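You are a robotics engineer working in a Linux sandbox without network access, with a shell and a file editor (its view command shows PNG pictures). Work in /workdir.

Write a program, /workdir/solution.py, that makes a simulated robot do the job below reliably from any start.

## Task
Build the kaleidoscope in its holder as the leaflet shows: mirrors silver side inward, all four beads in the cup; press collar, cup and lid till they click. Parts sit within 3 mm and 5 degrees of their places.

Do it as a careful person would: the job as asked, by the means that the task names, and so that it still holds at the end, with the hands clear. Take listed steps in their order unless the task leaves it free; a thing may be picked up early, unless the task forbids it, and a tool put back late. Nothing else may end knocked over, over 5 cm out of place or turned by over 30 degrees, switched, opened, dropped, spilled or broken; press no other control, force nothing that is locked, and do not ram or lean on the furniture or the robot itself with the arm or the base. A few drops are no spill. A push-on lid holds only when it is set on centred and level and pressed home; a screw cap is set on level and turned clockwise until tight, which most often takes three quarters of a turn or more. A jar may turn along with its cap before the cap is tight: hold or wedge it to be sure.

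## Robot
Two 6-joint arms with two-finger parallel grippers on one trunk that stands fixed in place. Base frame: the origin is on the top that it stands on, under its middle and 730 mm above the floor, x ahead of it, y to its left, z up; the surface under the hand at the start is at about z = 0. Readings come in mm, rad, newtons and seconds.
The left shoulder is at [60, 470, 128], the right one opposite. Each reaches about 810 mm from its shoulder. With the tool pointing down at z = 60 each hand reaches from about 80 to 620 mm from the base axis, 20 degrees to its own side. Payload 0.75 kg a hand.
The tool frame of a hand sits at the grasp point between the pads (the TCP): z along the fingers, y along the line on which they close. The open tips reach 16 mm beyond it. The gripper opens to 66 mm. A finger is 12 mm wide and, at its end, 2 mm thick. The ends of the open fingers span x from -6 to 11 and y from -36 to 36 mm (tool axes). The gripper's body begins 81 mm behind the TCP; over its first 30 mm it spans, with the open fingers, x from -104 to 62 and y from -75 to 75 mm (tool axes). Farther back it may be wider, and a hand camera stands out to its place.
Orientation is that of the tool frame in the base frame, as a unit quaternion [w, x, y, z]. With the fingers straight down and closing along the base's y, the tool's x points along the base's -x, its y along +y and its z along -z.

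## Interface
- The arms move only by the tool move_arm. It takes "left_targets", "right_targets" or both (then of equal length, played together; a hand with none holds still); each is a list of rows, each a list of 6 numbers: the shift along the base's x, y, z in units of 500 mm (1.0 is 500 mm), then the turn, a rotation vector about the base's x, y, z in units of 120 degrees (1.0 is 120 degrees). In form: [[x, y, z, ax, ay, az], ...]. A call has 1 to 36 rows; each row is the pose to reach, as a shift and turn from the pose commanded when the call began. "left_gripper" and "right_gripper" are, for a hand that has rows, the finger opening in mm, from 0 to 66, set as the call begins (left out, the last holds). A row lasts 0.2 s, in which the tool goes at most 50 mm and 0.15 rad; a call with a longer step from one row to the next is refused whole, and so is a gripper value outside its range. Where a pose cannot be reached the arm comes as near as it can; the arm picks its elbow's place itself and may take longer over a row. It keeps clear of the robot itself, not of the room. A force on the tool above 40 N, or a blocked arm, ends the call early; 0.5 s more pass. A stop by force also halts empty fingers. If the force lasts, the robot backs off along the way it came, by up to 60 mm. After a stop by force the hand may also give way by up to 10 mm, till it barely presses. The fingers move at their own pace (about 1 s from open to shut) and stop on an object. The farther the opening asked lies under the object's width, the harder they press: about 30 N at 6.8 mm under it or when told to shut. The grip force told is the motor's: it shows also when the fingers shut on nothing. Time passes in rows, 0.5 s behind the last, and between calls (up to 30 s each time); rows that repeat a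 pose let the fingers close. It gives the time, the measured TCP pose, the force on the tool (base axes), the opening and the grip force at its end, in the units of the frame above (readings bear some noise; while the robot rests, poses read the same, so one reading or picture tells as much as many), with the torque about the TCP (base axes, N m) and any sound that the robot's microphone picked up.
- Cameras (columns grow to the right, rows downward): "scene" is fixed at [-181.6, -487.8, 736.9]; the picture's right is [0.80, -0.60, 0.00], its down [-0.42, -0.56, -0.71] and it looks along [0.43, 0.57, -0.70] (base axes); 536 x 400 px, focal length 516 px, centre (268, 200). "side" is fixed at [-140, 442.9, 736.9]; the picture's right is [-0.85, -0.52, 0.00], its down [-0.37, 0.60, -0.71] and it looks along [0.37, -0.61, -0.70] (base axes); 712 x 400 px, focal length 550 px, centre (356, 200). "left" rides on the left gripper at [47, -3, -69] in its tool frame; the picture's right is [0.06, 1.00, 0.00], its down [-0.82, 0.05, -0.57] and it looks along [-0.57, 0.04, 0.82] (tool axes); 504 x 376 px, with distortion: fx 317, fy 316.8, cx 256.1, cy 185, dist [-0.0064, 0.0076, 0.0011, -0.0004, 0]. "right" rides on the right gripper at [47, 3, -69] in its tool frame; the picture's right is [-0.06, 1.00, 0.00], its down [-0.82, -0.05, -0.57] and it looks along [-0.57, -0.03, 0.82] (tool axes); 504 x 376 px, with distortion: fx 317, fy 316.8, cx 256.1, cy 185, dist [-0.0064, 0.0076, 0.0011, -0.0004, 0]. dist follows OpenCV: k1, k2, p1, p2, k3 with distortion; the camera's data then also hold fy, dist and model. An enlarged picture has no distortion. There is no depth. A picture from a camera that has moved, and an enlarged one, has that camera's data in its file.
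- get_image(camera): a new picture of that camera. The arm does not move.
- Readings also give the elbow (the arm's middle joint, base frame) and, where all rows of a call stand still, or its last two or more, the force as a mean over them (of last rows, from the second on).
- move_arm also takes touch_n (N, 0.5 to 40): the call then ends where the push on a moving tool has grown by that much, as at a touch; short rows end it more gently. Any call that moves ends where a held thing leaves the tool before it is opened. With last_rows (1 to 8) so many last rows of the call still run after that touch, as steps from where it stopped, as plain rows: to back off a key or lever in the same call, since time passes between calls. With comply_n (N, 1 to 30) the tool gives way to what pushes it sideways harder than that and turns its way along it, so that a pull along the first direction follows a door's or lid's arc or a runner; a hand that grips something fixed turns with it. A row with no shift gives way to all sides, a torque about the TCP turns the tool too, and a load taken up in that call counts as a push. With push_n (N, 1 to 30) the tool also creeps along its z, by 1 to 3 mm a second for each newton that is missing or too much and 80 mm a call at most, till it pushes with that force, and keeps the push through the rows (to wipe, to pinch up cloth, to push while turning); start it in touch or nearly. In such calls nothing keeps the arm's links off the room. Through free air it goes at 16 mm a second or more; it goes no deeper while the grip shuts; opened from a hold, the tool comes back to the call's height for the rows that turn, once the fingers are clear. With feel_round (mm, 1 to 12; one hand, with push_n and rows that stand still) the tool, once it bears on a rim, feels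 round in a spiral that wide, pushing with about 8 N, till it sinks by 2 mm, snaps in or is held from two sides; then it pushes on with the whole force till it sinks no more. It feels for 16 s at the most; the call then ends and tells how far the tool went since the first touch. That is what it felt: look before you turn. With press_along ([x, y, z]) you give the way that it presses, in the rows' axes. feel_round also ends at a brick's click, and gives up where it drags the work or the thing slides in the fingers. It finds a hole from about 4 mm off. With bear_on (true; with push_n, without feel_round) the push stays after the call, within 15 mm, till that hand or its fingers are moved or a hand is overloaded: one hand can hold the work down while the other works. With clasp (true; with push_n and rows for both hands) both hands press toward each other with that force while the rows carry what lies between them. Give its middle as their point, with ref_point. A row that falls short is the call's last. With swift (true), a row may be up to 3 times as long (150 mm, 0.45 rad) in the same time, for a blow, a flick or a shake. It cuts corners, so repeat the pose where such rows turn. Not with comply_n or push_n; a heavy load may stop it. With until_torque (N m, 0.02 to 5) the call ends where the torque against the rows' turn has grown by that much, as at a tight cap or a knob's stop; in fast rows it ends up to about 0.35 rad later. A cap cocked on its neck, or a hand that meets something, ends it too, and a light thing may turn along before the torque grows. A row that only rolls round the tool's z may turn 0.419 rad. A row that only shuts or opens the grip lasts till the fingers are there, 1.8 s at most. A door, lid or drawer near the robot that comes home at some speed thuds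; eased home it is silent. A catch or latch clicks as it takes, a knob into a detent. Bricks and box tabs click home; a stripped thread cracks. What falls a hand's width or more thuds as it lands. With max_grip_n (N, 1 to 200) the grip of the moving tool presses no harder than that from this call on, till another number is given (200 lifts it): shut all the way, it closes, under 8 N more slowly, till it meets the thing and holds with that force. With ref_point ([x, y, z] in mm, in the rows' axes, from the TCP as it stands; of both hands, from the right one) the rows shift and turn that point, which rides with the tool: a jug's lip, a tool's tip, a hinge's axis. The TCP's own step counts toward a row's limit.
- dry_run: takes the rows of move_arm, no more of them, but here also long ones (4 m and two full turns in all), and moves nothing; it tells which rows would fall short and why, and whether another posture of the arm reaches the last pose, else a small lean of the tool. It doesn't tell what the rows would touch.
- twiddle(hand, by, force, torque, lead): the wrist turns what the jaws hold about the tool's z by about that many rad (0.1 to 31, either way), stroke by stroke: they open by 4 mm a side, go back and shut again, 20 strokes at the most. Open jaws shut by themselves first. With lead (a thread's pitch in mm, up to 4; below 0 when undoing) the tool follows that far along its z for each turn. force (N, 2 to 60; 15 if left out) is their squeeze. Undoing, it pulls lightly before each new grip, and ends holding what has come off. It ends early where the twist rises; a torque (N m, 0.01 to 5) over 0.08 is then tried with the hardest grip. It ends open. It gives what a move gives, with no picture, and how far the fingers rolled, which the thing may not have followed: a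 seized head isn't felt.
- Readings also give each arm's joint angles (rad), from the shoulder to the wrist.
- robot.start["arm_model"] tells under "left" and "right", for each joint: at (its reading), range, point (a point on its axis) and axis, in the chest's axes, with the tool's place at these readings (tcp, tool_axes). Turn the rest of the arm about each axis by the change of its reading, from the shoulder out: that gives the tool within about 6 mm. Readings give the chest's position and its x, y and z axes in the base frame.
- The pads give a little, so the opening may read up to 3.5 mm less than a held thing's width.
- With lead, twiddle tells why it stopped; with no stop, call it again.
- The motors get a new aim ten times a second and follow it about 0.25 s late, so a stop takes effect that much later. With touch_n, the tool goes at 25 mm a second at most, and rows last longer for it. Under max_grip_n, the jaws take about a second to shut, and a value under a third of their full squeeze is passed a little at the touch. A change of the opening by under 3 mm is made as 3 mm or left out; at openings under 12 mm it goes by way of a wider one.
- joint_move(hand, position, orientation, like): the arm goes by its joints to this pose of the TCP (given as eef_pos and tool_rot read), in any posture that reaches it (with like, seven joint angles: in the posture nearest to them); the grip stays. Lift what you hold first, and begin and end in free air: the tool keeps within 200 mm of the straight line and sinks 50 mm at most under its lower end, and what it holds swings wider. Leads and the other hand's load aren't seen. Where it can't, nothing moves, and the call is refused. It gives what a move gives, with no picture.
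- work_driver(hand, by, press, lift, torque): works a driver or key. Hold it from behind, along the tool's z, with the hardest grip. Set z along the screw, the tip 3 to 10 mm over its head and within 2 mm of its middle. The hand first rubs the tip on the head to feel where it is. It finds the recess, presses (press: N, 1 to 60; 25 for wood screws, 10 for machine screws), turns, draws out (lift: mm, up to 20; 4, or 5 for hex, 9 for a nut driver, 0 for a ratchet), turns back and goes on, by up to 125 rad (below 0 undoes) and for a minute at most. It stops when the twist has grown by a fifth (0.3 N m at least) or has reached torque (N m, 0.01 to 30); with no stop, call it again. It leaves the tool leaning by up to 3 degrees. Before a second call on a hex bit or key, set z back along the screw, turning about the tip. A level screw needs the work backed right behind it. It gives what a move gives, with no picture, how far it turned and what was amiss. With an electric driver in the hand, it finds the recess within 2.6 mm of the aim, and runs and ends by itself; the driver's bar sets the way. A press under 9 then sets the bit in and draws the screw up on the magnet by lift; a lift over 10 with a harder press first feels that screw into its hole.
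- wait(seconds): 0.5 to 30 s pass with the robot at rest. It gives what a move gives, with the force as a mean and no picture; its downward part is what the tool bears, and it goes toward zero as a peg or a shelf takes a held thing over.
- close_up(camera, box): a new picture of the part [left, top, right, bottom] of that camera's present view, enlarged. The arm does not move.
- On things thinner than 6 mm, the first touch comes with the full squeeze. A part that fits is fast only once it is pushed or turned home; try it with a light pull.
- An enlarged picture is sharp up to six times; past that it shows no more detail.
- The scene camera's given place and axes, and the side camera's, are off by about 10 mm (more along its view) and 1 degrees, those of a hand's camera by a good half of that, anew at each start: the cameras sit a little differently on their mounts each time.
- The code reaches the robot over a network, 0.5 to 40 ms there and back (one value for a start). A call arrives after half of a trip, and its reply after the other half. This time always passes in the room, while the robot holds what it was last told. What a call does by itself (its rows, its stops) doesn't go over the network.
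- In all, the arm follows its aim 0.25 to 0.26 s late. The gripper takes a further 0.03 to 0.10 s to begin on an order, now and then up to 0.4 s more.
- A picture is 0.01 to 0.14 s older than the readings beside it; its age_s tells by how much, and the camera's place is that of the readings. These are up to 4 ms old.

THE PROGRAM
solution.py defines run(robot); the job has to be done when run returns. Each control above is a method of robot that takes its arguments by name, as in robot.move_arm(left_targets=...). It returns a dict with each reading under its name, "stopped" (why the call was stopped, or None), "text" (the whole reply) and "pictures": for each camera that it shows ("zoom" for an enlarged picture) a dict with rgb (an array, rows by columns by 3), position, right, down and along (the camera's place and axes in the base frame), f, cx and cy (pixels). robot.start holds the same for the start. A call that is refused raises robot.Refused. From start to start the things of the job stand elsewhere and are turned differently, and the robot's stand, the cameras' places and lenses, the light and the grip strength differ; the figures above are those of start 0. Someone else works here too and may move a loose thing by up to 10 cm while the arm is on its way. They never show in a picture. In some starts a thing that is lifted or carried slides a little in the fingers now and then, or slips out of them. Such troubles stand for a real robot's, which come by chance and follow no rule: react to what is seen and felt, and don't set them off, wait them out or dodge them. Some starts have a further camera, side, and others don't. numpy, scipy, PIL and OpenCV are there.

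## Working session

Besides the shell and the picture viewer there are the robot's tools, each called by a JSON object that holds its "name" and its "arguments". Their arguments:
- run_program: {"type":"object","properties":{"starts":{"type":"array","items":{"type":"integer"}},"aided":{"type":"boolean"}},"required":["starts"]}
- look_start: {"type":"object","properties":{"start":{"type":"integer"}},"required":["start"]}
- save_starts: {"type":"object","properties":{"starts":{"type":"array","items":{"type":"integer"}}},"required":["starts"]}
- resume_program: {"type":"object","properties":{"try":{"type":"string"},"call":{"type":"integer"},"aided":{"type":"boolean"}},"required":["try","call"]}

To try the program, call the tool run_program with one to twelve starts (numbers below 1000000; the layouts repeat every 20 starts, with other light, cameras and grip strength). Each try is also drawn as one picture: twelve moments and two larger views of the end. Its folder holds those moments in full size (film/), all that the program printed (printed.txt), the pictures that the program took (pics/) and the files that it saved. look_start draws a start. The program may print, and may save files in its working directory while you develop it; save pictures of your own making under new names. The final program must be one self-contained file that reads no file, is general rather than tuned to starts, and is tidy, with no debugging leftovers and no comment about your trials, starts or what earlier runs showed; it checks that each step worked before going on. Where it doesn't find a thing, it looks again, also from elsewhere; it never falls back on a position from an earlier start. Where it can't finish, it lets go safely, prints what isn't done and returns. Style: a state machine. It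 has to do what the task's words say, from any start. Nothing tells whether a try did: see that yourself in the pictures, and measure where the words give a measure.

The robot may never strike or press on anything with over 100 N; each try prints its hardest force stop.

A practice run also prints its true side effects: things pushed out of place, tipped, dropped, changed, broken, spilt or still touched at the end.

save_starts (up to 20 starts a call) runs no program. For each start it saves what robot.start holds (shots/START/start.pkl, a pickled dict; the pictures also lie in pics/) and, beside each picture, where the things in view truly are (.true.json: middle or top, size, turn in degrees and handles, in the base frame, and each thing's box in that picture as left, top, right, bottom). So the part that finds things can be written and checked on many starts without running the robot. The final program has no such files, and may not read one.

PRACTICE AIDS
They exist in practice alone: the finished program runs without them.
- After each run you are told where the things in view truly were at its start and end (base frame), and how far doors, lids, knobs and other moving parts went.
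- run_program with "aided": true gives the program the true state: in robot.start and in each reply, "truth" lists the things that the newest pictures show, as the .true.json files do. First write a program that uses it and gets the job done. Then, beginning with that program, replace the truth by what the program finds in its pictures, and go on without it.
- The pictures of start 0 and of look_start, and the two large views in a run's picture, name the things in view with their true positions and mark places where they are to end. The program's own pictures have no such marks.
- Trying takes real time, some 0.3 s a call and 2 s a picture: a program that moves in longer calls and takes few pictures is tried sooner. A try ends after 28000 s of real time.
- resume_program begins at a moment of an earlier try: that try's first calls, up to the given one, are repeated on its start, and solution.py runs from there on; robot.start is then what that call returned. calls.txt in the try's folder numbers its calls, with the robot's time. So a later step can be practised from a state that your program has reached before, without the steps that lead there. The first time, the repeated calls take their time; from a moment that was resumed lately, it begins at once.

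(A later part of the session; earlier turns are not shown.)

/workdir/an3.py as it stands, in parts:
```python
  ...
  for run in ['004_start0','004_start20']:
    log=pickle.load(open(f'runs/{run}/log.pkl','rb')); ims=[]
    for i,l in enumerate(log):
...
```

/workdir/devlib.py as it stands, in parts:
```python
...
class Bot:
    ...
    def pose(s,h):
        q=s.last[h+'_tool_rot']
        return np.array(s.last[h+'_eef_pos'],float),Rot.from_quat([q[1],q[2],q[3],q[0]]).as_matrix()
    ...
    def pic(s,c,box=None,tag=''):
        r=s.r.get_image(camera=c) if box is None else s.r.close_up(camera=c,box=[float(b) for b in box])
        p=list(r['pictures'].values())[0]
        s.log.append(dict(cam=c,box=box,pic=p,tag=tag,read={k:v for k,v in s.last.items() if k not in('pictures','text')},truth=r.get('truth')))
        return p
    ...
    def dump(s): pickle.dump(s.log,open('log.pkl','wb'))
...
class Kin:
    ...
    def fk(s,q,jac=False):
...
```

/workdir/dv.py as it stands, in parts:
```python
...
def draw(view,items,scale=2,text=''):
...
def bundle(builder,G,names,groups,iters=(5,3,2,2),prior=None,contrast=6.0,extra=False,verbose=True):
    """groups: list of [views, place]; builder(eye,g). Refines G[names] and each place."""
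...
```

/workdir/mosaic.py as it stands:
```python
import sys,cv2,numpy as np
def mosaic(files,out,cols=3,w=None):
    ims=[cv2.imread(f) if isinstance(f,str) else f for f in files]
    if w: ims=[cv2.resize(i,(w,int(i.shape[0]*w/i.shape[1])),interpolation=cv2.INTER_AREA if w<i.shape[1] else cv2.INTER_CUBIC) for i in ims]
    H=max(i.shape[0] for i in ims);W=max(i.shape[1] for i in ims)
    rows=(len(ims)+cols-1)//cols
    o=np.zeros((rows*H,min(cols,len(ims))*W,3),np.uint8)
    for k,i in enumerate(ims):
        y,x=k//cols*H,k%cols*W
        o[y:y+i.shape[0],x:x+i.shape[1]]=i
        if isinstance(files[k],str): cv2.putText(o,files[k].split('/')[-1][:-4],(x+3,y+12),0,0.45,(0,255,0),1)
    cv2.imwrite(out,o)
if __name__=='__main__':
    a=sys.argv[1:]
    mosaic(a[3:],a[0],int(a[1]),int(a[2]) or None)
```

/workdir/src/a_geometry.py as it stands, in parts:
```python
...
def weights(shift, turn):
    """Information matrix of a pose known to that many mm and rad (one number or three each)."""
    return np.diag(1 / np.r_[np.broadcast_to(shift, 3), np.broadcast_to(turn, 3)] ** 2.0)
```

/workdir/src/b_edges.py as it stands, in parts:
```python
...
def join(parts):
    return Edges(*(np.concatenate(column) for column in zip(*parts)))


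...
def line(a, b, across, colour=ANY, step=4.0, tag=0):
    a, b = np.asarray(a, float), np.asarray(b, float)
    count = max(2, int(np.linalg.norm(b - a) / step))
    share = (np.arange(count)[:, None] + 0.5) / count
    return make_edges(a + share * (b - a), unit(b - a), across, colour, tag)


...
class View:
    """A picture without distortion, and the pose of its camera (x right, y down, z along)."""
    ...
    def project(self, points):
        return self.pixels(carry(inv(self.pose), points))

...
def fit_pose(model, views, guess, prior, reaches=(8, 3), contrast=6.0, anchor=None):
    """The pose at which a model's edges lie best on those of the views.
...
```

{"name": "run_program", "arguments": {"starts": [1,2]}}

```text
start 1: the program ran to its end; ended at 268 s after 241 calls; force stops 0; side effects: none; picture: runs/005_start1/film.png
truly, at the start (base frame, mm): mirror strip middle [213.0, 235.0, 63.0], turned -90.0 degrees; mirror strip middle [213.0, 175.0, 63.0], turned -90.0 degrees; mirror strip middle [213.0, 115.0, 63.0], turned -90.0 degrees; faceted bead middle [109.0, 92.0, 20.0], turned -43.0 degrees; faceted bead middle [299.0, 20.0, 8.0], turned -112.0 degrees; faceted bead middle [160.0, -142.0, 20.0], turned 132.0 degrees; faceted bead middle [99.0, -62.0, 20.0], turned 87.0 degrees; tube collar middle [97.0, 249.0, 30.0], turned 144.0 degrees; bead cup middle [208.0, -55.0, 27.0], turned 90.0 degrees; frosted lid middle [227.0, -155.0, 18.0], turned 28.0 degrees; kaleidoscope leaflet middle [443.0, 43.0, 133.0], turned -96.0 degrees; kaleidoscope tube middle [183.0, 40.0, 58.0], turned -90.0 degrees; kit board middle [163.0, 40.0, 19.0], turned -90.0 degrees; yellow painted t-shirt middle [396.0, 409.0, 32.0], its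 own corners (two of the hem, then the upper outer ends) [[317.0, 405.0, 1.0], [389.0, 413.0, 1.0], [445.0, 311.0, 1.0], [341.0, 486.0, 1.0]], the middle of its top edge [480.0, 387.0, 5.0], 20% lying open; teal painting smock middle [399.0, -317.0, 24.0], its own corners (two of the hem, then the upper outer ends) [[412.0, -221.0, 5.0], [487.0, -403.0, 3.0], [424.0, -360.0, 8.0], [344.0, -323.0, 3.0]], the middle of its top edge [465.0, -293.0, 1.0], 20% lying open
truly, at the end (base frame, mm): mirror strip middle [213.0, 235.0, 63.0], turned -90.0 degrees; mirror strip middle [213.0, 175.0, 63.0], turned -90.0 degrees; mirror strip middle [213.0, 115.0, 63.0], turned -90.0 degrees; faceted bead middle [109.0, 92.0, 20.0], turned -43.0 degrees; faceted bead middle [299.0, 20.0, 8.0], turned -112.0 degrees; faceted bead middle [160.0, -142.0, 20.0], turned 132.0 degrees; faceted bead middle [99.0, -62.0, 20.0], turned 87.0 degrees; tube collar middle [97.0, 249.0, 30.0], turned 144.0 degrees; bead cup middle [208.0, -55.0, 27.0], turned 90.0 degrees; frosted lid middle [227.0, -155.0, 18.0], turned 28.0 degrees; kaleidoscope tube middle [183.0, 40.0, 58.0], turned -90.0 degrees; kit board middle [163.0, 40.0, 19.0], turned -90.0 degrees; kaleidoscope leaflet middle [443.0, 43.0, 133.0], turned -96.0 degrees; yellow painted t-shirt middle [396.0, 409.0, 32.0], its own corners (two of the hem, then the upper outer ends) [[317.0, 405.0, 1.0], [389.0, 413.0, 1.0], [445.0, 311.0, 1.0], [341.0, 486.0, 1.0]], the middle of its top edge [480.0, 387.0, 5.0], 20% lying open; teal painting smock middle [399.0, -317.0, 24.0], its own corners (two of the hem, then the upper outer ends) [[412.0, -221.0, 5.0], [487.0, -403.0, 3.0], [424.0, -360.0, 8.0], [344.0, -323.0, 3.0]], the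 middle of its top edge [465.0, -293.0, 1.0], 20% lying open
14] F [-1.5, 6.7, -2.7] w 66.0 
go left [187.58  -8.69 202.52] err [  0.52  -0.01 -10.32] [ 1.25  0.35 -0.14] F [1.4, -5.5, 1.7] w 66.0 
go left [187.81  -9.55 202.55] err [  0.19   0.85 -10.45] [ 1.5   0.42 -0.14] F [2.4, -3.2, 2.2] w 66.0 
go left [188.04 -10.42 202.58] err [ 0.06  1.42 -9.88] [ 1.7   0.39 -0.13] F [-2.6, 9.7, -4.7] w 66.0 
go left [188.27 -11.29 202.61] err [  0.23  -0.51 -11.81] [ 1.22  0.34 -0.14] F [2.4, -8.1, 4.4] w 66.0 
go left [187.35  -7.82 202.5 ] err [  0.15  -0.28 -12.1 ] [ 1.16  0.33 -0.14] F [1.1, -2.0, -0.8] w 66.0 
go left [188.27 -11.29 202.61] err [  0.03   1.59 -12.21] [ 1.79  0.41 -0.13] F [-0.1, 1.6, -1.1] w 66.0 
go left [187.35  -7.82 202.5 ] err [  0.75  -1.48 -12.2 ] [ 0.95  0.19 -0.14] F [3.1, -9.6, 1.9] w 66.0 
go left [188.27 -11.29 202.61] err [  0.03   1.29 -10.51] [ 1.63  0.37 -0.13] F [-2.0, 7.4, -2.8] w 66.0 
go left [187.35  -7.82 202.5 ] err [ -0.35  -0.38 -10.3 ] [ 1.16  0.33 -0.14] F [-0.3, 1.6, -0.9] w 66.0 
go left [188.27 -11.29 202.61] err [-0.37  1.09 -9.81] [ 1.69  0.47 -0.13] F [-3.0, 9.9, -4.6] w 66.0 
go left [200. 330. 200.] err [ 0.4  0.3 -2.1] [ 0.46  0.11 -0.34] F [5.2, -4.9, 2.4] w 66.0 
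go right [ 200. -330.  200.] err [ 0.  -0.1 -2.9] [-0.8   0.46  0.11] F [3.5, 3.1, 2.0] w 66.0 
go left [200. 330. 200.] err [ 0.4  1.3 -2.4] [ 0.46  0.23 -0.11] F [1.7, -2.7, 0.0] w 66.0 
go right [ 200. -330.  200.] err [-0.2 -0.2 -3.2] [-0.8   0.46  0.11] F [1.9, 2.4, 2.7] w 66.0 
go left [200. 330. 200.] err [ 0.1  1.6 -2.4] [ 0.46  0.34 -0.11] F [1.3, -1.8, 0.8] w 50.2 
go right [ 200. -330.  200.] err [-0.6  0.3 -3.4] [-0.57  0.46  0.11] F [2.9, 4.2, 2.1] w 50.2 
go left [200. 330. 200.] err [-0.4  1.7 -2.7] [0.57 0.34 0.  ] F [1.3, -2.2, -1.1] w 35.0 
go right [ 200. -330.  200.] err [-1.3  0.7 -3.3] [-0.57  0.46  0.11] F [0.0, -0.1, -1.0] w 35.0 
go left [200. 330. 200.] err [-0.5  1.9 -2.8] [0.57 0.34 0.  ] F [0.5, -0.1, -0.9] w 20.1 
go right [ 200. -330.  200.] err [-1.1  0.5 -3.4] [-0.69  0.46  0.11] F [2.6, 2.1, 1.9] w 20.1 
go left [200. 330. 200.] err [-0.6  1.9 -2.7] [0.57 0.34 0.  ] F [0.3, 0.2, -1.3] w 7.9 
go right [ 200. -330.  200.] err [-0.9  0.2 -3.4] [-0.46  0.57  0.11] F [0.2, 0.6, 0.4] w 7.9 
go left [240.  60. 200.] err [-1.3  3.4 -5.9] [ 1.15  0.46 -0.11] F [-4.7, 10.0, -4.2] w 20.1 
go right [240.   -52.19 328.76] err [ 1.7  -0.51 -5.06] [-0.78  0.45 -0.35] F [-4.3, -9.0, -7.8] w 66.0 
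go left [240.  60. 200.] err [ 0.1  1.7 -6.3] [1.05 0.41 0.32] F [-2.1, 6.6, -0.9] w 20.1

start 2: the program ran to its end; ended at 270 s after 241 calls; force stops 0; side effects: none; picture: runs/005_start2/film.png
truly, at the start (base frame, mm): mirror strip middle [213.0, 235.0, 63.0], turned -90.0 degrees; mirror strip middle [213.0, 175.0, 63.0], turned -90.0 degrees; mirror strip middle [213.0, 115.0, 63.0], turned -90.0 degrees; faceted bead middle [136.0, -55.0, 20.0], turned -2.0 degrees; faceted bead middle [211.0, -53.0, 20.0], turned -63.0 degrees; faceted bead middle [260.0, -159.0, 20.0], turned 56.0 degrees; faceted bead middle [249.0, 12.0, 20.0], turned 96.0 degrees; tube collar middle [151.0, 279.0, 28.0], turned -137.0 degrees; bead cup middle [78.0, 181.0, 27.0], turned 43.0 degrees; frosted lid middle [208.0, -143.0, 18.0], turned 90.0 degrees; yellow painted t-shirt middle [396.0, 409.0, 32.0], its own corners (two of the hem, then the upper outer ends) [[317.0, 405.0, 1.0], [389.0, 413.0, 1.0], [445.0, 311.0, 1.0], [341.0, 486.0, 1.0]], the middle of its top edge [480.0, 387.0, 5.0], 20% lying open; teal painting smock middle [399.0, -317.0, 24.0], its own corners (two of the hem, then the upper outer ends) [[412.0, -221.0, 5.0], [487.0, -403.0, 3.0], [423.0, -360.0, 8.0], [344.0, -323.0, 3.0]], the middle of its top edge [465.0, -293.0, 1.0], 20% lying open; kaleidoscope leaflet middle [434.0, 50.0, 133.0], turned -101.0 degrees; kaleidoscope tube middle [183.0, 40.0, 58.0], turned -90.0 degrees; kit board middle [163.0, 40.0, 19.0], turned -90.0 degrees
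truly, at the end (base frame, mm): mirror strip middle [213.0, 235.0, 63.0], turned -90.0 degrees; mirror strip middle [213.0, 175.0, 63.0], turned -90.0 degrees; mirror strip middle [213.0, 115.0, 63.0], turned -90.0 degrees; faceted bead middle [136.0, -55.0, 20.0], turned -2.0 degrees; faceted bead middle [211.0, -53.0, 20.0], turned -63.0 degrees; faceted bead middle [260.0, -159.0, 20.0], turned 56.0 degrees; faceted bead middle [249.0, 12.0, 20.0], turned 96.0 degrees; tube collar middle [151.0, 279.0, 28.0], turned -137.0 degrees; bead cup middle [78.0, 181.0, 27.0], turned 43.0 degrees; frosted lid middle [208.0, -143.0, 18.0], turned 90.0 degrees; kaleidoscope tube middle [183.0, 40.0, 58.0], turned -90.0 degrees; kit board middle [163.0, 40.0, 19.0], turned -90.0 degrees; kaleidoscope leaflet middle [434.0, 50.0, 133.0], turned -101.0 degrees; yellow painted t-shirt middle [396.0, 409.0, 32.0], its own corners (two of the hem, then the upper outer ends) [[317.0, 405.0, 1.0], [389.0, 413.0, 1.0], [445.0, 311.0, 1.0], [341.0, 486.0, 1.0]], the middle of its top edge [480.0, 387.0, 5.0], 20% lying open; teal painting smock middle [399.0, -317.0, 24.0], its own corners (two of the hem, then the upper outer ends) [[412.0, -221.0, 5.0], [487.0, -403.0, 3.0], [423.0, -360.0, 8.0], [344.0, -323.0, 3.0]], the middle of its top edge [465.0, -293.0, 1.0], 20% lying open
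.35  -7.82 202.5 ] err [ 0.55  0.42 -9.2 ] [1.36 0.22 0.02] F [1.7, -5.2, 3.0] w 66.0 
go left [187.58  -8.69 202.52] err [ 0.62  0.09 -9.52] [1.2  0.26 0.02] F [2.1, -5.8, 3.1] w 66.0 
go left [187.81  -9.55 202.55] err [ 0.49  0.95 -9.55] [1.49 0.17 0.02] F [-1.4, 5.9, -2.6] w 66.0 
go left [188.04 -10.42 202.58] err [ 0.56  0.62 -9.48] [1.48 0.25 0.02] F [1.8, -5.9, 2.7] w 66.0 
go left [188.27 -11.29 202.61] err [ 0.43  1.19 -9.61] [1.57 0.27 0.02] F [0.2, -0.9, 0.5] w 66.0 
go left [187.35  -7.82 202.5 ] err [ 0.65 -0.98 -9.7 ] [0.95 0.19 0.01] F [1.7, -6.2, 1.7] w 66.0 
go left [188.27 -11.29 202.61] err [ 0.23 -0.11 -9.71] [1.22 0.34 0.02] F [-0.6, 0.0, -0.6] w 66.0 
go left [187.35  -7.82 202.5 ] err [ 0.75 -0.78 -9.5 ] [1.1  0.23 0.02] F [-1.0, 4.0, -1.5] w 66.0 
go left [188.27 -11.29 202.61] err [ 0.53  0.39 -9.41] [1.32 0.28 0.02] F [-0.8, -0.2, 0.8] w 66.0 
go left [187.35  -7.82 202.5 ] err [ 0.25 -1.08 -9.4 ] [1.   0.29 0.01] F [0.2, -1.6, -0.4] w 66.0 
go left [188.27 -11.29 202.61] err [ 0.13  0.89 -9.41] [1.42 0.23 0.02] F [-0.7, 1.9, -0.9] w 66.0 
go left [200. 330. 200.] err [ 3.6 -1.8 -1.7] [ 0.34  0.34 -0.11] F [3.4, -4.2, 2.5] w 66.0 
go right [ 200. -330.  200.] err [0.9 2.7 0.2] [-0.69  0.57 -0.23] F [4.8, 3.9, 4.0] w 66.0 
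go left [200. 330. 200.] err [ 3.  -1.2 -2.3] [ 0.46  0.46 -0.11] F [4.3, -4.4, 2.2] w 66.0 
go right [ 200. -330.  200.] err [ 0.5  2.4 -0.3] [-0.69  0.57 -0.23] F [4.0, 3.0, 3.2] w 66.0 
go left [200. 330. 200.] err [ 2.5 -0.3 -2.5] [ 0.57  0.46 -0.11] F [2.9, -2.8, 1.5] w 50.1 
go right [ 200. -330.  200.] err [-0.2  2.7 -0.5] [-0.69  0.57 -0.34] F [3.9, 1.6, 1.8] w 50.1 
go left [200. 330. 200.] err [ 2.8  0.7 -2.4] [ 0.46  0.46 -0.11] F [3.0, -5.4, 2.8] w 35.0 
go right [ 200. -330.  200.] err [-0.2  3.  -0.7] [-0.57  0.46  0.11] F [3.1, 2.9, 1.7] w 35.0 
go left [200. 330. 200.] err [ 2.5  0.9 -2.6] [0.46 0.46 0.  ] F [1.9, -1.5, -0.6] w 20.0 
go right [ 200. -330.  200.] err [-0.3  2.9 -0.7] [-0.57  0.46  0.11] F [0.5, 1.2, -1.6] w 20.0 
go left [200. 330. 200.] err [ 2.5  0.8 -2.7] [0.46 0.46 0.  ] F [1.9, -2.4, 1.8] w 8.1 
go right [ 200. -330.  200.] err [-0.3  2.7 -0.8] [-0.57  0.46  0.11] F [2.9, 2.8, 2.4] w 8.1 
go left [240.  60. 200.] err [-0.8  3.  -7.9] [ 1.15  0.46 -0.11] F [-4.9, 10.0, -4.0] w 20.0 
go right [240.   -52.19 328.76] err [ 1.   -0.61 -5.96] [-1.11  0.63 -0.41] F [-5.1, -11.2, -8.1] w 65.8 
go left [240.  60. 200.] err [ 0.3  0.5 -7.5] [0.89 0.41 0.16] F [-1.0, 2.1, -0.8] w 20.0
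```

```bash
cd /workdir && grep -A22 "^jm" runs/005_start1/printed.txt | head -30 | cut -c1-200; cat > an6.py <<'E'
from devlib import *
np.set_printoptions(precision=1,suppress=True,linewidth=250)
for run in ['005_start1','005_start2']:
    st,mv=pickle.load(open(f'runs/{run}/moves.pkl','rb')); K=Kin(st,'left')
    E=[]
    for j,qc,r in mv:
        q=np.array(r['left_joint angles'])[K.k]; p,R,J=K.fk(q,True)
        A=J[:3]/0.1; d=np.linalg.solve(A.T@A+np.eye(6)/3e-4**2,A.T@((r['left_eef_pos']-p)/0.1))
        E.append((q+d-qc)*1e3)
    E=np.array(E).reshape(5,-1,6)
    for j in range(5):
        print(run,j,' '.join('%.1f'%x+('|' if i in(10,24,29,35) else '') for i,x in enumerate(E[j,:,j])))
        print('     others: first',E[j,0],'last',E[j,-1])
E
python3 an6.py;  python3 mosaic.py pics/a.png 3 0 $(ls runs/005_start1/pics/*.png | grep -v /000_ | sed -n '1p;5p;9p;12p;13p;14p')
```

```text
jm , 2.6, 4.5]
right_moment: [0.0, 0.28, -0.02]
right_gripper_width: 66.0
right_grasp_force: 0.2
right_joint angles: [0.288, -0.318, 0.0, 1.674, 0.0, 1.805, 0.286]
right_elbow: [24.0, -481.1, 432.0]
chest position: [0.0, 0.0, 128.0]
chest axes: [[1.0, -0.0001, 0.0], [0.0001, 1.0, 0.0], [0.0, 0.0, 1.0]]
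jm [6.1, 2.3, 3.1]
right_moment: [0.0, 0.15, -0.01]
right_gripper_width: 66.0
right_grasp_force: 0.0
right_joint angles: [0.288, -0.319, 0.0, 1.676, -0.002, 1.805, 0.286]
right_elbow: [24.0, -481.1, 432.0]
chest position: [0.0, 0.0, 128.0]
chest axes: [[1.0, 0.0, 0.0], [0.0, 1.0, 0.0], [0.0, 0.0, 1.0]]
go left [182.52 -10.12 190.  ] err [-1.62  2.02 -7.5 ] [ 1.1   0.29 -0.04] F [-3.8, 12.5, -3.7] w 66.0 
go left [182.04 -10.24 190.  ] err [-1.04  2.04 -7.4 ] [1.1  0.29 0.01] F [-2.3, 10.7, -4.8] w 66.0 
go left [181.56 -10.37 190.  ] err [-0.56  2.17 -6.8 ] [1.1  0.29 0.07] F [-2.7, 12.5, -4.1] w 66.0 
go left [181.08 -10.49 190.  ] err [ 0.02  2.09 -6.7 ] [1.1  0.29 0.13] F [-2.8, 11.6, -4.0] w 66.0 
go left [180.6  -10.61 190.  ] err [ 0.5   1.71 -7.2 ] [1.1  0.29 0.19] F [-2.7, 14.1, -4.2] w 66.0 
go left [180.12 -10.73 190.  ] err [ 0.98  1.73 -7.2 ] [1.1  0.29 0.34] F [-0.7, 6.8, -1.8] w 66.0 
go left [179.64 -10.85 190.  ] err [ 1.46  1.75 -7.3 ] [1.04 0.19 0.14] F [-0.5, 3.7, 0.3] w 66.0 
go left [179.16 -10.97 190.  ] err [ 1.04  1.57 -7.2 ] [1.04 0.19 0.04] F [0.6, -2.1, 1.6] w 66.0 
go left [178.68 -11.09 190.  ] err [ 1.42  1.59 -7.3 ] [1.04 0.19 0.1 ] F [0.8, -1.5, 2.0] w 66.0 
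go left [178.19 -11.21 190.  ] err [ 1.01  1.41 -7.5 ] [1.04 0.19 0.06] F [0.4, -0.8, 1.5] w 66.0 
go left [177.71 -11.32 190.  ] err [ 1.49  1.52 -7.6 ] [1.04 0.19 0.12] F [-0.1, -0.9, 1.6] w 66.0 
go left [178.19 -11.21 190.  ] err [ 0.91  1.41 -7.7 ] [1.1  0.29 0.06] F [0.0, 0.0, 1.8] w 66.0 
go left [178.68 -11.09 190.  ] err [ 0.42  1.29 -7.9 ] [1.1  0.29 0.  ] F [0.2, 0.2, 1.3] w 66.0 
go left [179.16 -10.97 190.  ] err [-0.06  1.17 -7.9 ] [ 1.    0.35 -0.05] F [-0.8, 5.1, -1.5] w 66.0 
005_start1 0 2.3 1.2 0.2 -0.9 -1.7 -2.7 -3.7 -2.7 -3.6 -3.0 -4.0| -3.4 -2.4 -1.4 -0.4 0.6 1.5 2.5 0.1 1.0 0.6 0.8 1.7 1.1 1.1| -1.9 -4.8 -6.8 -6.4 -5.7| -2.7 0.3 1.9 1.1 0.6 2.1| -3.1 0.7 -4.2 0.7 -4.9 0.6
     others: first [ 2.3  5.1 16.3 -0.2 -1.5  2.2] last [ 0.6 13.1  5.5  3.   3.4 -0.8]
005_start1 1 10.3 7.2 7.4 6.8 5.6 5.5 2.8 3.2 0.6 2.3 3.0| 6.0 10.2 13.3 16.2 19.4 22.3 24.9 27.0 29.8 32.3 34.6 37.1 38.8 35.3| 25.6 16.3 10.8 5.9 1.8| 11.0 19.8 29.0 37.3 39.2 37.9| 4.4 36.1 8.9 34.6 2.5 31.9
     others: first [ 0.5 10.3  5.6  2.9  1.3 -0.8] last [ 0.6 31.9  7.7 -2.1 -2.  -0.8]
005_start1 2 8.7 10.3 8.6 5.0 9.3 7.4 8.7 7.1 5.0 2.9 5.2| 8.6 10.6 8.3 9.1 7.8 5.9 6.7 8.4 4.7 6.5 5.2 7.6 -1.2 3.2| 2.3 4.9 3.4 10.4 9.6| 10.6 11.1 6.7 7.7 4.8 8.8| -3.2 19.7 4.3 13.0 -8.0 7.0
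     others: first [ 0.6 31.6  8.7 -2.  -5.8 -0.8] last [ 0.2 18.8  7.  -0.2  6.4 -2.8]
005_start1 3 0.1 -1.4 -2.9 -4.4 -2.6 -4.1 -5.6 -7.1 -8.5 -1.2 -2.8| -1.2 0.3 1.8 3.3 4.8 6.5 -1.0 0.5 2.0 3.5 5.0 -0.4 1.1 2.6| -1.9 2.5 -2.0 0.5 -4.1| 0.5 5.0 0.6 5.1 2.8 0.2| -1.9 2.1 -0.1 4.0 -1.9 4.0
     others: first [-0.4 18.9  6.2  0.1  6.5 -2.8] last [-1.2 17.2  6.3  4.   5.1 -0.8]
005_start1 4 3.4 0.3 -1.2 -3.0 -4.5 -6.0 1.2 -0.0 -1.5 -3.0 -4.7| 2.1 3.9 3.3 4.5 5.9 7.5 7.3 8.7 10.3 8.6 6.3 7.7 6.3 7.7| 1.4 -3.1 -5.8 -5.3 -2.8| 2.0 6.4 -1.0 3.5 7.9 -6.9| -7.6 3.0 -14.7 5.1 -2.5 7.8
     others: first [-1.2 16.4  6.8  4.   3.4 -0.8] last [ 0.2 16.1  5.6 -0.2  7.8 -0.8]
005_start2 0 2.0 0.9 -0.2 -1.1 -2.1 -3.1 -2.2 -3.2 -4.1 -1.8 -2.8| -1.8 -0.8 0.2 1.2 2.2 1.6 2.6 3.5 4.5 5.1 4.9 0.9 1.9 1.4| -2.1 -1.8 -3.8 -3.0 -4.5| -1.5 -0.1 1.4 2.7 1.2 2.1| -4.7 -1.4 -1.6 1.6 -1.4 0.1
     others: first [ 2.   3.  21.8 -0.4 -1.1  4.2] last [ 0.1 11.9  9.   1.7 -3.9  0.2]
005_start2 1 8.7 7.8 5.6 2.9 3.3 0.5 13.7 10.8 7.7 5.0 2.7| 9.1 12.1 15.2 18.5 21.3 24.3 27.1 29.2 31.9 34.6 36.4 30.8 33.0 34.6| 25.9 16.7 7.5 1.4 3.1| 13.0 21.9 30.7 38.2 31.1 34.9| 4.0 39.7 12.8 45.7 9.7 26.4
     others: first [ 0.1  8.7 10.9  1.7 -7.8  0.2] last [-0.3 26.4 16.  -2.5 -6.1 -0.8]
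005_start2 2 14.1 13.7 10.3 8.0 6.1 3.7 1.7 5.8 4.6 3.1 0.8| 2.9 4.0 5.6 7.4 2.8 4.7 1.1 3.0 4.9 6.7 7.5 9.4 11.3 12.3| 8.9 3.0 10.7 4.8 4.6| 10.6 16.6 10.1 16.0 15.5 14.1| 3.9 23.1 9.6 13.9 -4.9 6.9
     others: first [-0.2 26.3 14.1 -2.5 -6.  -0.8] last [ 0.9 18.2  6.9 -2.   2.9  2.2]
005_start2 3 -1.7 -3.2 -4.7 -6.2 -7.6 -4.1 -5.5 -7.0 -8.5 -3.2 -4.7| -3.2 -1.7 -0.1 1.4 1.0 2.5 4.0 5.5 -0.3 0.3 1.8 3.3 4.6 6.1| 2.1 -2.9 -0.4 -4.9 -4.4| 0.1 4.9 0.4 4.8 1.2 5.7| -6.2 3.7 -2.5 6.7 -4.3 5.7
     others: first [ 0.3 18.4  6.4 -1.7  2.9  2.2] last [ 0.1 17.9  1.9  5.7  3.  -0.8]
005_start2 4 7.0 -2.1 -3.6 -2.9 -4.3 -6.0 -7.6 -8.9 -10.6 -12.0 -13.5| -11.9 -10.6 -9.0 -7.4 -5.9 -4.4 0.0 1.6 1.9 4.6 5.1 6.7 8.0 5.4| 1.0 -3.5 -7.9 -3.3 -0.8| 3.6 2.9 0.5 5.0 3.5 6.8| -5.9 -0.1 -4.1 1.3 -4.1 5.0
     others: first [ 0.3 17.6  2.2 -0.2  7.  -0.8] last [-0.  15.5  5.6 -1.4  5.   0.2]
```

View /workdir/pics/a.png

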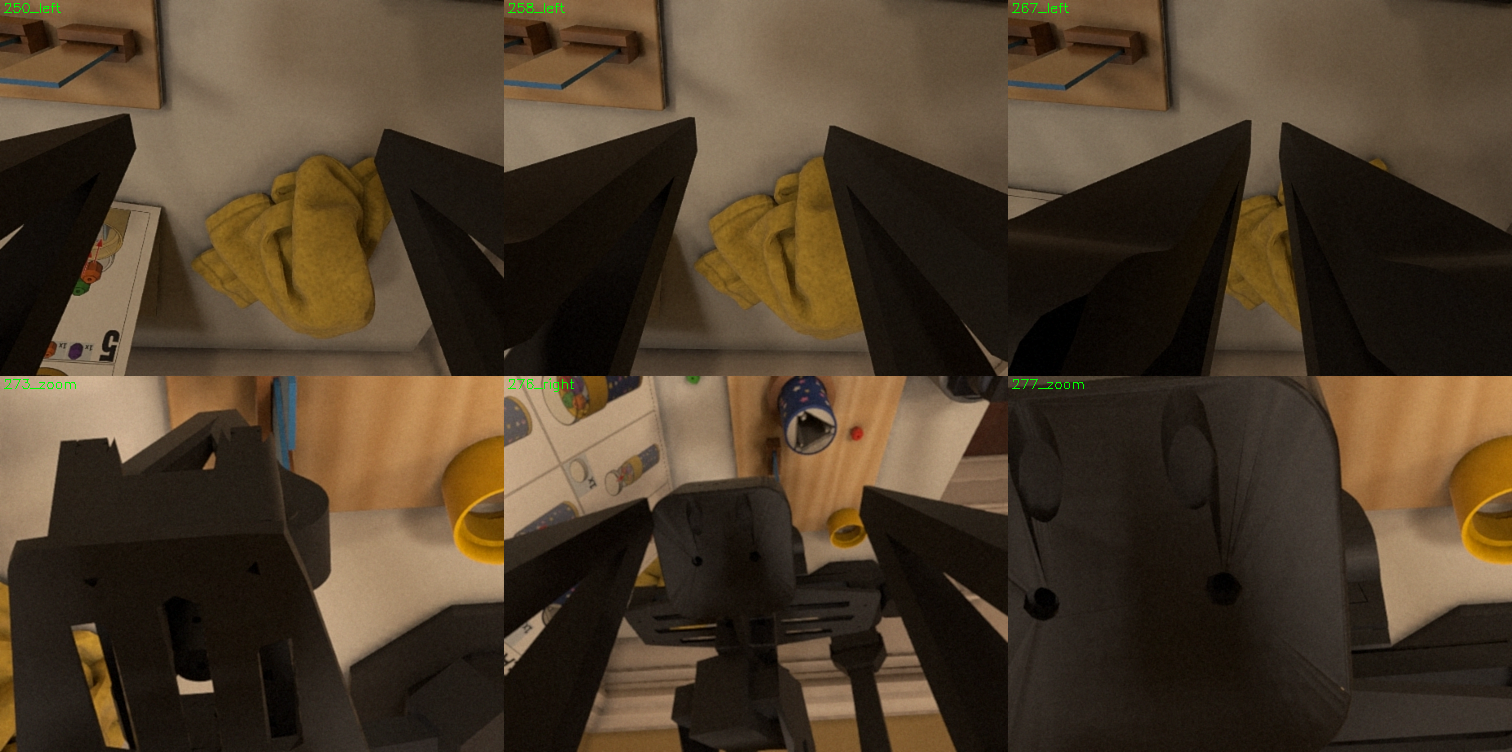

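```bash
cd /workdir && cat > an7.py <<'E'
import dv
from dv import *
from devlib import Kin
orig=dv.edges_in_view; CUR=[None]
def patched(model,place,view): CUR[0]=view; return orig(model,place,view)
dv.edges_in_view=patched
G=dict(ax=6,ay=2,odx=.1,ody=.3,iy=0,bx=-6,by=0,bz=16,idx=-.1,idy=0.02,c=0,by2=0,idy2=0.02,ody2=.3,asym=0)
def fingers(eye,g=G,L=36):
    w=CUR[0].w/2; parts=[]
    for s in(-1,1):
        m=np.array([1,s,1.]); o=np.array([g['asym']*s,s*w,0])
        A=np.array([g['ax'],g['ay'],16]); d=np.array([g['odx'],g['ody'],-1])
        parts.append(line((A+1.5*d)*m+o,(A+L*d)*m+o,X,BRIGHTER,(L-1.5)*np.linalg.norm(d)/40.5,1+5*(s>0)))
        A=np.array([g['ax'],g['iy'],16]); B=np.array([-g['ax'],g['by'],16])
        parts.append(line((A+.1*(B-A))*m+o,(B-.1*(B-A))*m+o,-Y*s,BRIGHTER,.8*np.linalg.norm(B-A)/20.5,2+5*(s>0)))
        B=np.array([g['bx'],g['by2'],16]); d=np.array([g['idx'],g['idy'],-1])
        parts.append(line((B+3*d)*m+o,(B+50*d)*m+o,-Y*s,BRIGHTER,47*np.linalg.norm(d)/40.5,3+5*(s>0)))
    return join(parts)
def toolpose(r,h):
    q=r[h+'_tool_rot']; return pose(r[h+'_eef_pos'],Rotation.from_quat([*q[1:],q[0]]).as_matrix())
groups=[];M={}
for run in ['005_start1','005_start2']:
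    log=pickle.load(open(f'runs/{run}/log.pkl','rb')); st=pickle.load(open(f'runs/{run}/moves.pkl','rb'))[0]
    for h in('left','right'):
        M[h]=inv(pose(*Kin(st,h).fk(Kin(st,h).at)))@View(st['pictures'][h]).pose; vs=[]
        for l in log:
            if l['cam']==h and l['tag']=='finger':
                v=View(l['pic']); v.pose=M[h]; v.w=l['read'][h+'_gripper_width']; vs.append(v)
        groups.append([vs,np.eye(4)])
print(M)
def tips(v):
    dark=cv2.GaussianBlur(v.rgb.mean(2),(0,0),1)<50
    n,lab=cv2.connectedComponents(dark.astype(np.uint8)); out=[]
    for seed in((300,20),(300,484)):
        yy,xx=np.nonzero(lab==lab[seed]); k=np.argmin(yy+(-.3*xx if seed[1]<100 else .3*xx)); out.append((xx[k],yy[k]))
    return np.array(out,float)
for g in groups:
    v=g[0][0]; t=tips(v); P=np.array([[6,-33.5,16],[6,33.5,16]])
    s=least_squares(lambda x:np.ravel(v.project(P+x)-t),np.zeros(3)); g[1]=pose(s.x); print(t.ravel(),s.x,s.fun)
pr=weights(5,0.1*DEG)
bundle(fingers,G,'odx ody idx idy'.split(),groups,(40,30,20,14,10,8,6),pr)
names='ay odx ody iy by ax bx by2 idx idy asym'.split()
fits=bundle(fingers,G,names,groups,(8,6,4,3,2,2),pr)
fits=bundle(fingers,G,names,groups,(2,2,2),weights(5,0.5*DEG))
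for f in fits: print(gap(f.pose,np.eye(4))*[1,1,1,57,57,57],f.share,f.error)
mosaic([draw(groups[i][0][k],[(fingers,groups[i][1])],1.3) for i,k in((0,0),(1,2),(2,4))],'pics/a.png',3)
pickle.dump(G,open('fingerG.pkl','wb'))
E
python3 an7.py
```

```text
{'left': array([[  0.06,  -0.82,  -0.57,  47.07],
       [  1.  ,   0.05,   0.03,  -3.04],
       [ -0.  ,  -0.57,   0.82, -68.72],
       [  0.  ,   0.  ,   0.  ,   1.  ]]), 'right': array([[ -0.06,  -0.82,  -0.57,  45.95],
       [  1.  ,  -0.05,  -0.03,   3.38],
       [ -0.  ,  -0.57,   0.82, -68.35],
       [  0.  ,   0.  ,   0.  ,   1.  ]])}
[128. 114. 385. 129.] [ 6.86  0.21 -7.79] [-0.01  0.24  0.01 -0.25]
[141. 123. 361. 111.] [2.97 0.41 6.16] [ 0.01  0.09 -0.01 -0.09]
[129. 103. 370. 115.] [ 7.59 -2.25 -0.62] [ 0.04 -0.77 -0.04  0.79]
[128. 113. 359. 100.] [ 6.05 -2.54  3.63] [ 0.02  0.29 -0.02 -0.28]
odx=0.17(0.00) ody=0.44(0.00) idx=-0.34(0.00) idy=0.10(0.00) []
1:n765,1.00,-0.07,0.14| 2:n400,1.00,+0.28,0.30| 3:n795,0.70,-0.58,0.80| 6:n771,1.00,-0.08,0.14| 7:n400,1.00,+0.26,0.28| 8:n790,0.74,-0.43,0.70|
ay=1.79(0.09) odx=0.17(0.00) ody=0.44(0.00) iy=-0.03(0.01) by=-0.08(0.01) ax=5.54(0.78) bx=-4.30(0.79) by2=-0.09(0.02) idx=-0.39(0.00) idy=0.10(0.00) asym=-0.01(0.00) []
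1:n766,1.00,+0.02,0.12| 2:n400,1.00,+0.00,0.12| 3:n795,0.99,-0.01,0.13| 6:n772,1.00,+0.04,0.13| 7:n400,1.00,-0.01,0.11| 8:n790,0.97,-0.01,0.13|
ay=1.80(0.09) odx=0.17(0.00) ody=0.44(0.00) iy=-0.03(0.01) by=-0.08(0.02) ax=5.55(0.79) bx=-4.29(0.79) by2=-0.09(0.02) idx=-0.39(0.00) idy=0.10(0.00) asym=-0.01(0.01) []
1:n766,1.00,+0.02,0.12| 2:n400,1.00,+0.00,0.12| 3:n795,0.99,-0.01,0.13| 6:n772,1.00,+0.04,0.13| 7:n400,1.00,-0.01,0.11| 8:n790,0.97,-0.01,0.13|
[ 7.82  0.23 -8.1   0.01 -0.96  0.08] 0.9873817034700315 0.20015153907143934
[ 4.24  0.53  6.46  0.4  -1.52  0.28] 0.9949899799599199 0.1948666911698363
[ 8.71 -2.05 -0.43  0.63 -1.28 -0.18] 0.9939024390243902 0.17964623419138936
[ 7.47 -2.97  3.83 -0.75 -1.67 -0.27] 0.9919191919191919 0.1757654357929946
```

View /workdir/pics/a.png

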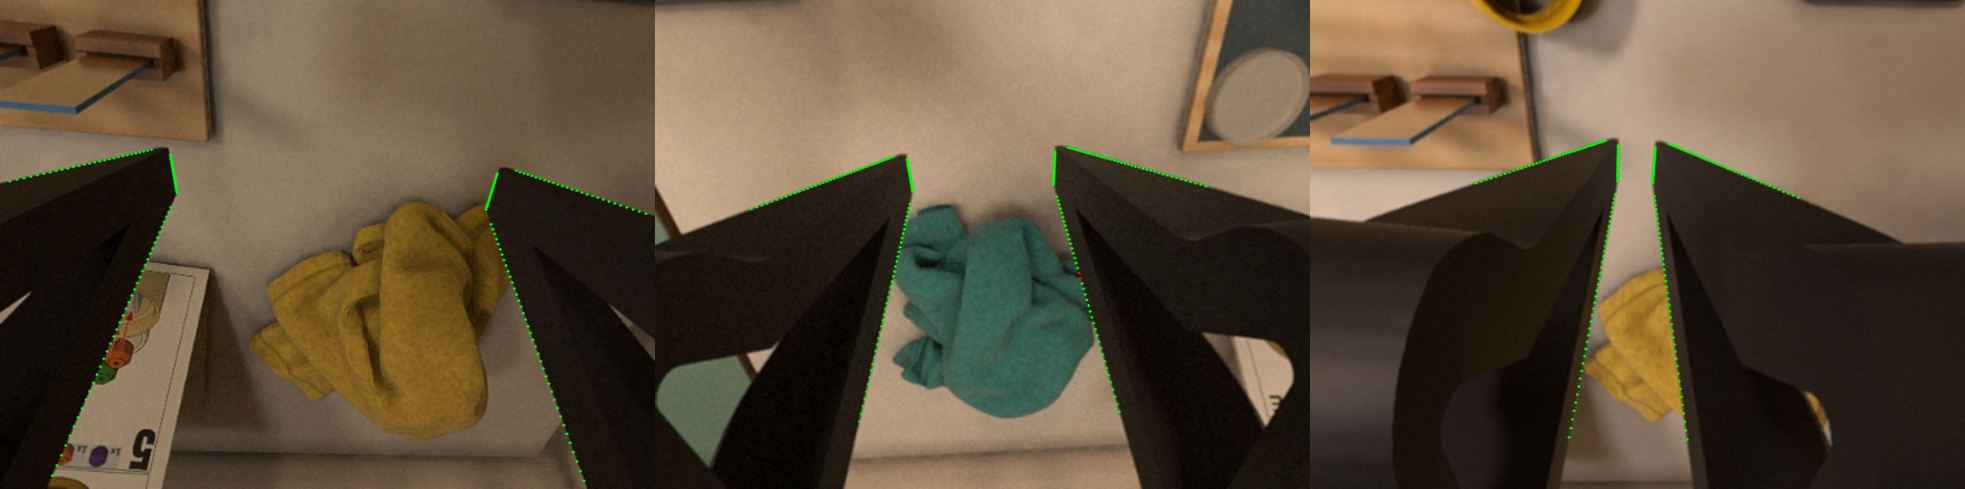

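```bash
cd /workdir && cat > an8.py <<'E'
exec(open('an7.py').read().split("groups=[];M={}")[0])
G.update(pickle.load(open('fingerG.pkl','rb')))
def tips(v):
    dark=cv2.GaussianBlur(v.rgb.max(2),(0,0),1)<55
    n,lab=cv2.connectedComponents(cv2.morphologyEx(dark.astype(np.uint8),cv2.MORPH_OPEN,np.ones((3,3)))); out=[]
    for seed in((330,30),(330,474)):
        yy,xx=np.nonzero(lab==lab[seed]); k=np.argmin(yy+(-.6*xx if seed[1]<100 else .6*xx)); out.append((xx[k],yy[k]))
    return np.array(out,float)
O=[]
for s in range(20):
    st=pickle.load(open(f'shots/{s}/start.pkl','rb'))
    for h in('left','right'):
        K=Kin(st,h); v=View(st['pictures'][h]); v.pose=inv(pose(*K.fk(K.at)))@v.pose; v.w=st[h+'_gripper_width']
        t=tips(v); P=np.array([[5.5,-33.5,16],[5.5,33.5,16]])
        r=least_squares(lambda x:np.ravel(v.project(P+x)-t),np.zeros(3))
        f=fit_pose(lambda e:fingers(e,G),[v],pose(r.x),weights(5,2*DEG),(8,4,2,2),anchor=np.eye(4))
        if f.share>0.8: O.append(np.r_[gap(f.pose,np.eye(4))*[1,1,1,57.3,57.3,57.3],v.pose[:3,3],h=='left'])
        else: print(s,h,f.share)
O=np.array(O); print(len(O),O.mean(0),O.std(0)); print(O[O[:,-1]==1].mean(0),O[O[:,-1]==0].mean(0)); print(O.min(0),O.max(0)); print(G)
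E
python3 an8.py
```

```text
0 left 0.6966292134831461
0 right 0.07894736842105263
1 right 0.3974358974358974
3 left 0.4898989898989899
4 left 0.18556701030927836
4 right 0.565
6 right 0.43846153846153846
7 right 0.38235294117647056
8 right 0.0
9 right 0.18604651162790697
11 right 0.32407407407407407
12 left 0.3865979381443299
12 right 0.365
15 right 0.25824175824175827
18 left 0.08333333333333333
18 right 0.5045871559633027
19 left 0.7272727272727273
23 [  3.14   0.99  -0.03   0.03  -1.42  -0.07  46.82  -0.48 -68.5    0.61] [4.06 2.84 6.49 0.35 0.3  0.3  0.68 2.91 0.47 0.49]
[  3.88   1.81  -1.09   0.19  -1.38  -0.02  46.91  -2.78 -68.55   1.  ] [  1.97  -0.3    1.62  -0.22  -1.47  -0.15  46.69   3.1  -68.43   0.  ]
[ -4.25  -3.41 -12.5   -0.78  -2.1   -0.85  45.36  -3.18 -68.88   0.  ] [  9.2    5.82  14.79   0.64  -0.86   0.44  48.47   3.98 -66.43   1.  ]
{'ax': np.float64(5.552532635993449), 'ay': np.float64(1.7964945399531607), 'odx': np.float64(0.17400045144971232), 'ody': np.float64(0.44246847106399684), 'iy': np.float64(-0.03262842418680209), 'bx': np.float64(-4.291686006648282), 'by': np.float64(-0.08434890734754891), 'bz': 16, 'idx': np.float64(-0.3918146025621025), 'idy': np.float64(0.10312137996823177), 'c': 0, 'by2': np.float64(-0.08791658216419912), 'idy2': 0.02, 'ody2': 0.3, 'asym': np.float64(-0.0056499183034645385)}
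```

```bash
cd /workdir && cat > an9.py <<'E'
from devlib import *
np.set_printoptions(precision=2,suppress=True,linewidth=250)
st,mv=pickle.load(open(f'runs/005_start1/moves.pkl','rb')); K=Kin(st,'left')
E=[];W=[];T=[]
for j,qc,r in mv:
    q=np.array(r['left_joint angles'])[K.k]; p,R,J=K.fk(q,True)
    A=J[:3]/0.1; d=np.linalg.solve(A.T@A+np.eye(6)/3e-4**2,A.T@((r['left_eef_pos']-p)/0.1))
    E.append((q+d-qc)*1e3); w=np.r_[r.get('left_mean force',r['left_contact_force']),r['left_moment']]; W.append(w); T.append(J.T@(w*[1e-3,1e-3,1e-3,1,1,1]))
E,W,T=map(np.array,(E,W,T))
A=np.c_[E,np.ones(len(E))]
for name,Yv in(('W',W),('T',T)):
    c=np.linalg.lstsq(A,Yv,rcond=None)[0]; print(name); print(c.T*(1 if name=='W' else 1000)); print('res',(Yv-A@c).std(0),'tot',Yv.std(0))
for i in range(42,84,2): print(E[i],W[i],T[i])
print(mv[5][2].keys())
E
python3 an9.py
```

```text
W
[[-0.03  0.11 -0.23 -0.01 -0.34 -0.14 -0.07]
 [-0.14 -0.44  0.87 -0.11  1.3   0.64  0.41]
 [ 0.06 -0.04 -0.5   0.05 -0.56 -0.31  4.35]
 [-0.   -0.   -0.01  0.   -0.01 -0.02  0.13]
 [ 0.   -0.   -0.01  0.   -0.    0.01  0.07]
 [ 0.    0.    0.    0.    0.   -0.   -0.02]]
res [0.94 3.53 1.67 0.14 0.07 0.02] tot [1.72 6.57 2.49 0.15 0.07 0.02]
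T
[[   30.58    -0.65     0.52    18.42    -1.72    -9.95     5.92]
 [  -21.71    42.37   181.84   -13.16   192.14    95.04 -1975.69]
 [  -38.6    -70.41   291.57   -25.79   394.45   188.79 -1033.11]
 [   17.69    -0.26    -0.94    10.54    -0.87    14.91    32.96]
 [  -24.36   -91.87   162.94   -14.21   258.49   113.84   242.62]
 [    1.29     0.36     1.79     1.27     1.12    -2.41   -19.65]]
res [0.1  0.52 1.03 0.06 0.62 0.02] tot [0.11 0.85 1.76 0.07 1.28 0.02]
[ 0.51 10.34  5.6   2.91  1.3  -0.82] [ 0.75 -4.18  2.97  0.23  0.   -0.02] [ 0.18 -1.02 -1.41  0.01 -0.61 -0.02]
[ 0.13  7.36 12.18  1.75  2.89 -0.82] [-3.71 13.35 -4.84 -0.17  0.02  0.05] [0.05 1.54 3.76 0.1  2.57 0.05]
[ 0.02  5.58 10.86  1.71 -0.59 -0.82] [-2.27  7.49 -0.29  0.14  0.09  0.  ] [ 0.15 -0.08  1.66  0.11  1.72 -0.  ]
[ 0.53  2.78 12.47 -0.08 -4.08 -0.82] [-1.2   3.94  0.45  0.04  0.08 -0.01] [ 0.09 -0.36  0.68  0.1   0.88 -0.01]
[-0.19  0.56 12.39 -0.38 -4.03 -0.82] [-1.09  2.25  1.66  0.05  0.08  0.01] [ 0.23 -0.86  0.04  0.16  0.57  0.01]
[ 0.28  3.04 12.67 -2.19 -4.04 -0.82] [-2.4   8.2  -1.47 -0.16  0.04  0.01] [0.11 0.24 1.87 0.13 1.55 0.01]
[ 0.3  10.25 10.9  -2.18 -0.36 -0.82] [-3.32 11.9  -4.15 -0.16 -0.1   0.01] [ 0.08  1.38  3.33 -0.02  2.24  0.01]
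[ 0.42 16.19 10.46 -2.13  1.25 -0.82] [-1.56  5.52 -2.44  0.    0.02  0.01] [0.04 0.98 1.78 0.04 1.12 0.01]
[ 0.48 22.31  7.27 -2.11  6.01 -0.82] [-2.11  7.49 -4.57 -0.21 -0.03 -0.01] [ 0.08  1.73  2.55  0.05  1.29 -0.01]
[ 0.51 26.99  7.72 -0.09 -0.96 -0.82] [ 2.22 -7.47  0.58 -0.01 -0.08  0.03] [-0.15  0.01 -1.64 -0.13 -1.58  0.03]
[ 0.49 32.27  7.66 -0.1  -3.61 -0.82] [  3.79 -16.55   3.49   0.17   0.01  -0.02] [ 0.29 -0.85 -3.99  0.07 -3.19 -0.02]
[ 0.25 37.09  5.6  -0.2   5.44 -0.82] [ 0.   -1.82 -3.88 -0.2  -0.05  0.02] [ 0.21  1.79  0.6   0.09 -0.59  0.02]
[ 0.39 35.27  4.15 -0.14 -0.71 -0.82] [  3.38 -13.25   1.68   0.23   0.12  -0.04] [ 0.09  0.08 -2.71  0.08 -2.47 -0.04]
[ 0.17 16.29  7.58 -0.23 -0.69 -0.82] [-1.14  3.88 -1.49 -0.2  -0.1   0.01] [ 0.05  0.33  0.95 -0.02  0.58  0.01]
[ 0.49  5.92 10.6  -2.1  -2.04 -2.82] [-0.72  4.72  0.16 -0.28 -0.01 -0.02] [-0.23 -0.56  0.56 -0.04  0.68 -0.02]
[ 0.55 11.05 10.68 -2.08 -2.03 -2.82] [ 0.13  0.33  1.04  0.11 -0.07 -0.03] [-0.07 -0.44 -0.16 -0.14  0.16 -0.03]
[ 0.38 29.03  9.06 -0.15  1.34 -0.82] [ 1.58 -4.76 -0.87  0.16  0.   -0.01] [-0.15  0.79 -0.52 -0.1  -0.85 -0.01]
[ 0.31 39.23  7.31 -0.17  5.09 -0.82] [ 0.92 -2.92 -4.35 -0.14  0.03  0.  ] [-0.07  2.16  0.58  0.03 -0.78 -0.  ]
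[ 0.36  4.38 16.08 -0.15 -1.84 -0.82] [-1.    4.22 -0.81 -0.22  0.02 -0.01] [-0.04 -0.01  0.82  0.05  0.65 -0.01]
[ 0.44  8.88 10.61 -2.12 -0.43 -2.83] [-2.25  8.44 -2.2  -0.22  0.02  0.  ] [ 0.01  0.49  2.04  0.08  1.52 -0.  ]
[ 0.42  2.5   7.37 -2.13 -1.02 -0.82] [-0.48  3.1   1.32  0.16  0.07  0.  ] [-0.16 -0.64  0.35 -0.04  0.8  -0.  ]
dict_keys(['stopped', 'clock', 'left_eef_pos', 'left_tool_rot', 'left_contact_force', 'left_mean force', 'left_moment', 'left_gripper_width', 'left_grasp_force', 'left_joint angles', 'left_elbow', 'right_eef_pos', 'right_tool_rot', 'right_contact_force', 'right_mean force', 'right_moment', 'right_gripper_width', 'right_grasp_force', 'right_joint angles', 'right_elbow', "left joints allow a turn about the tool's z of", 'chest position', 'chest axes'])
```

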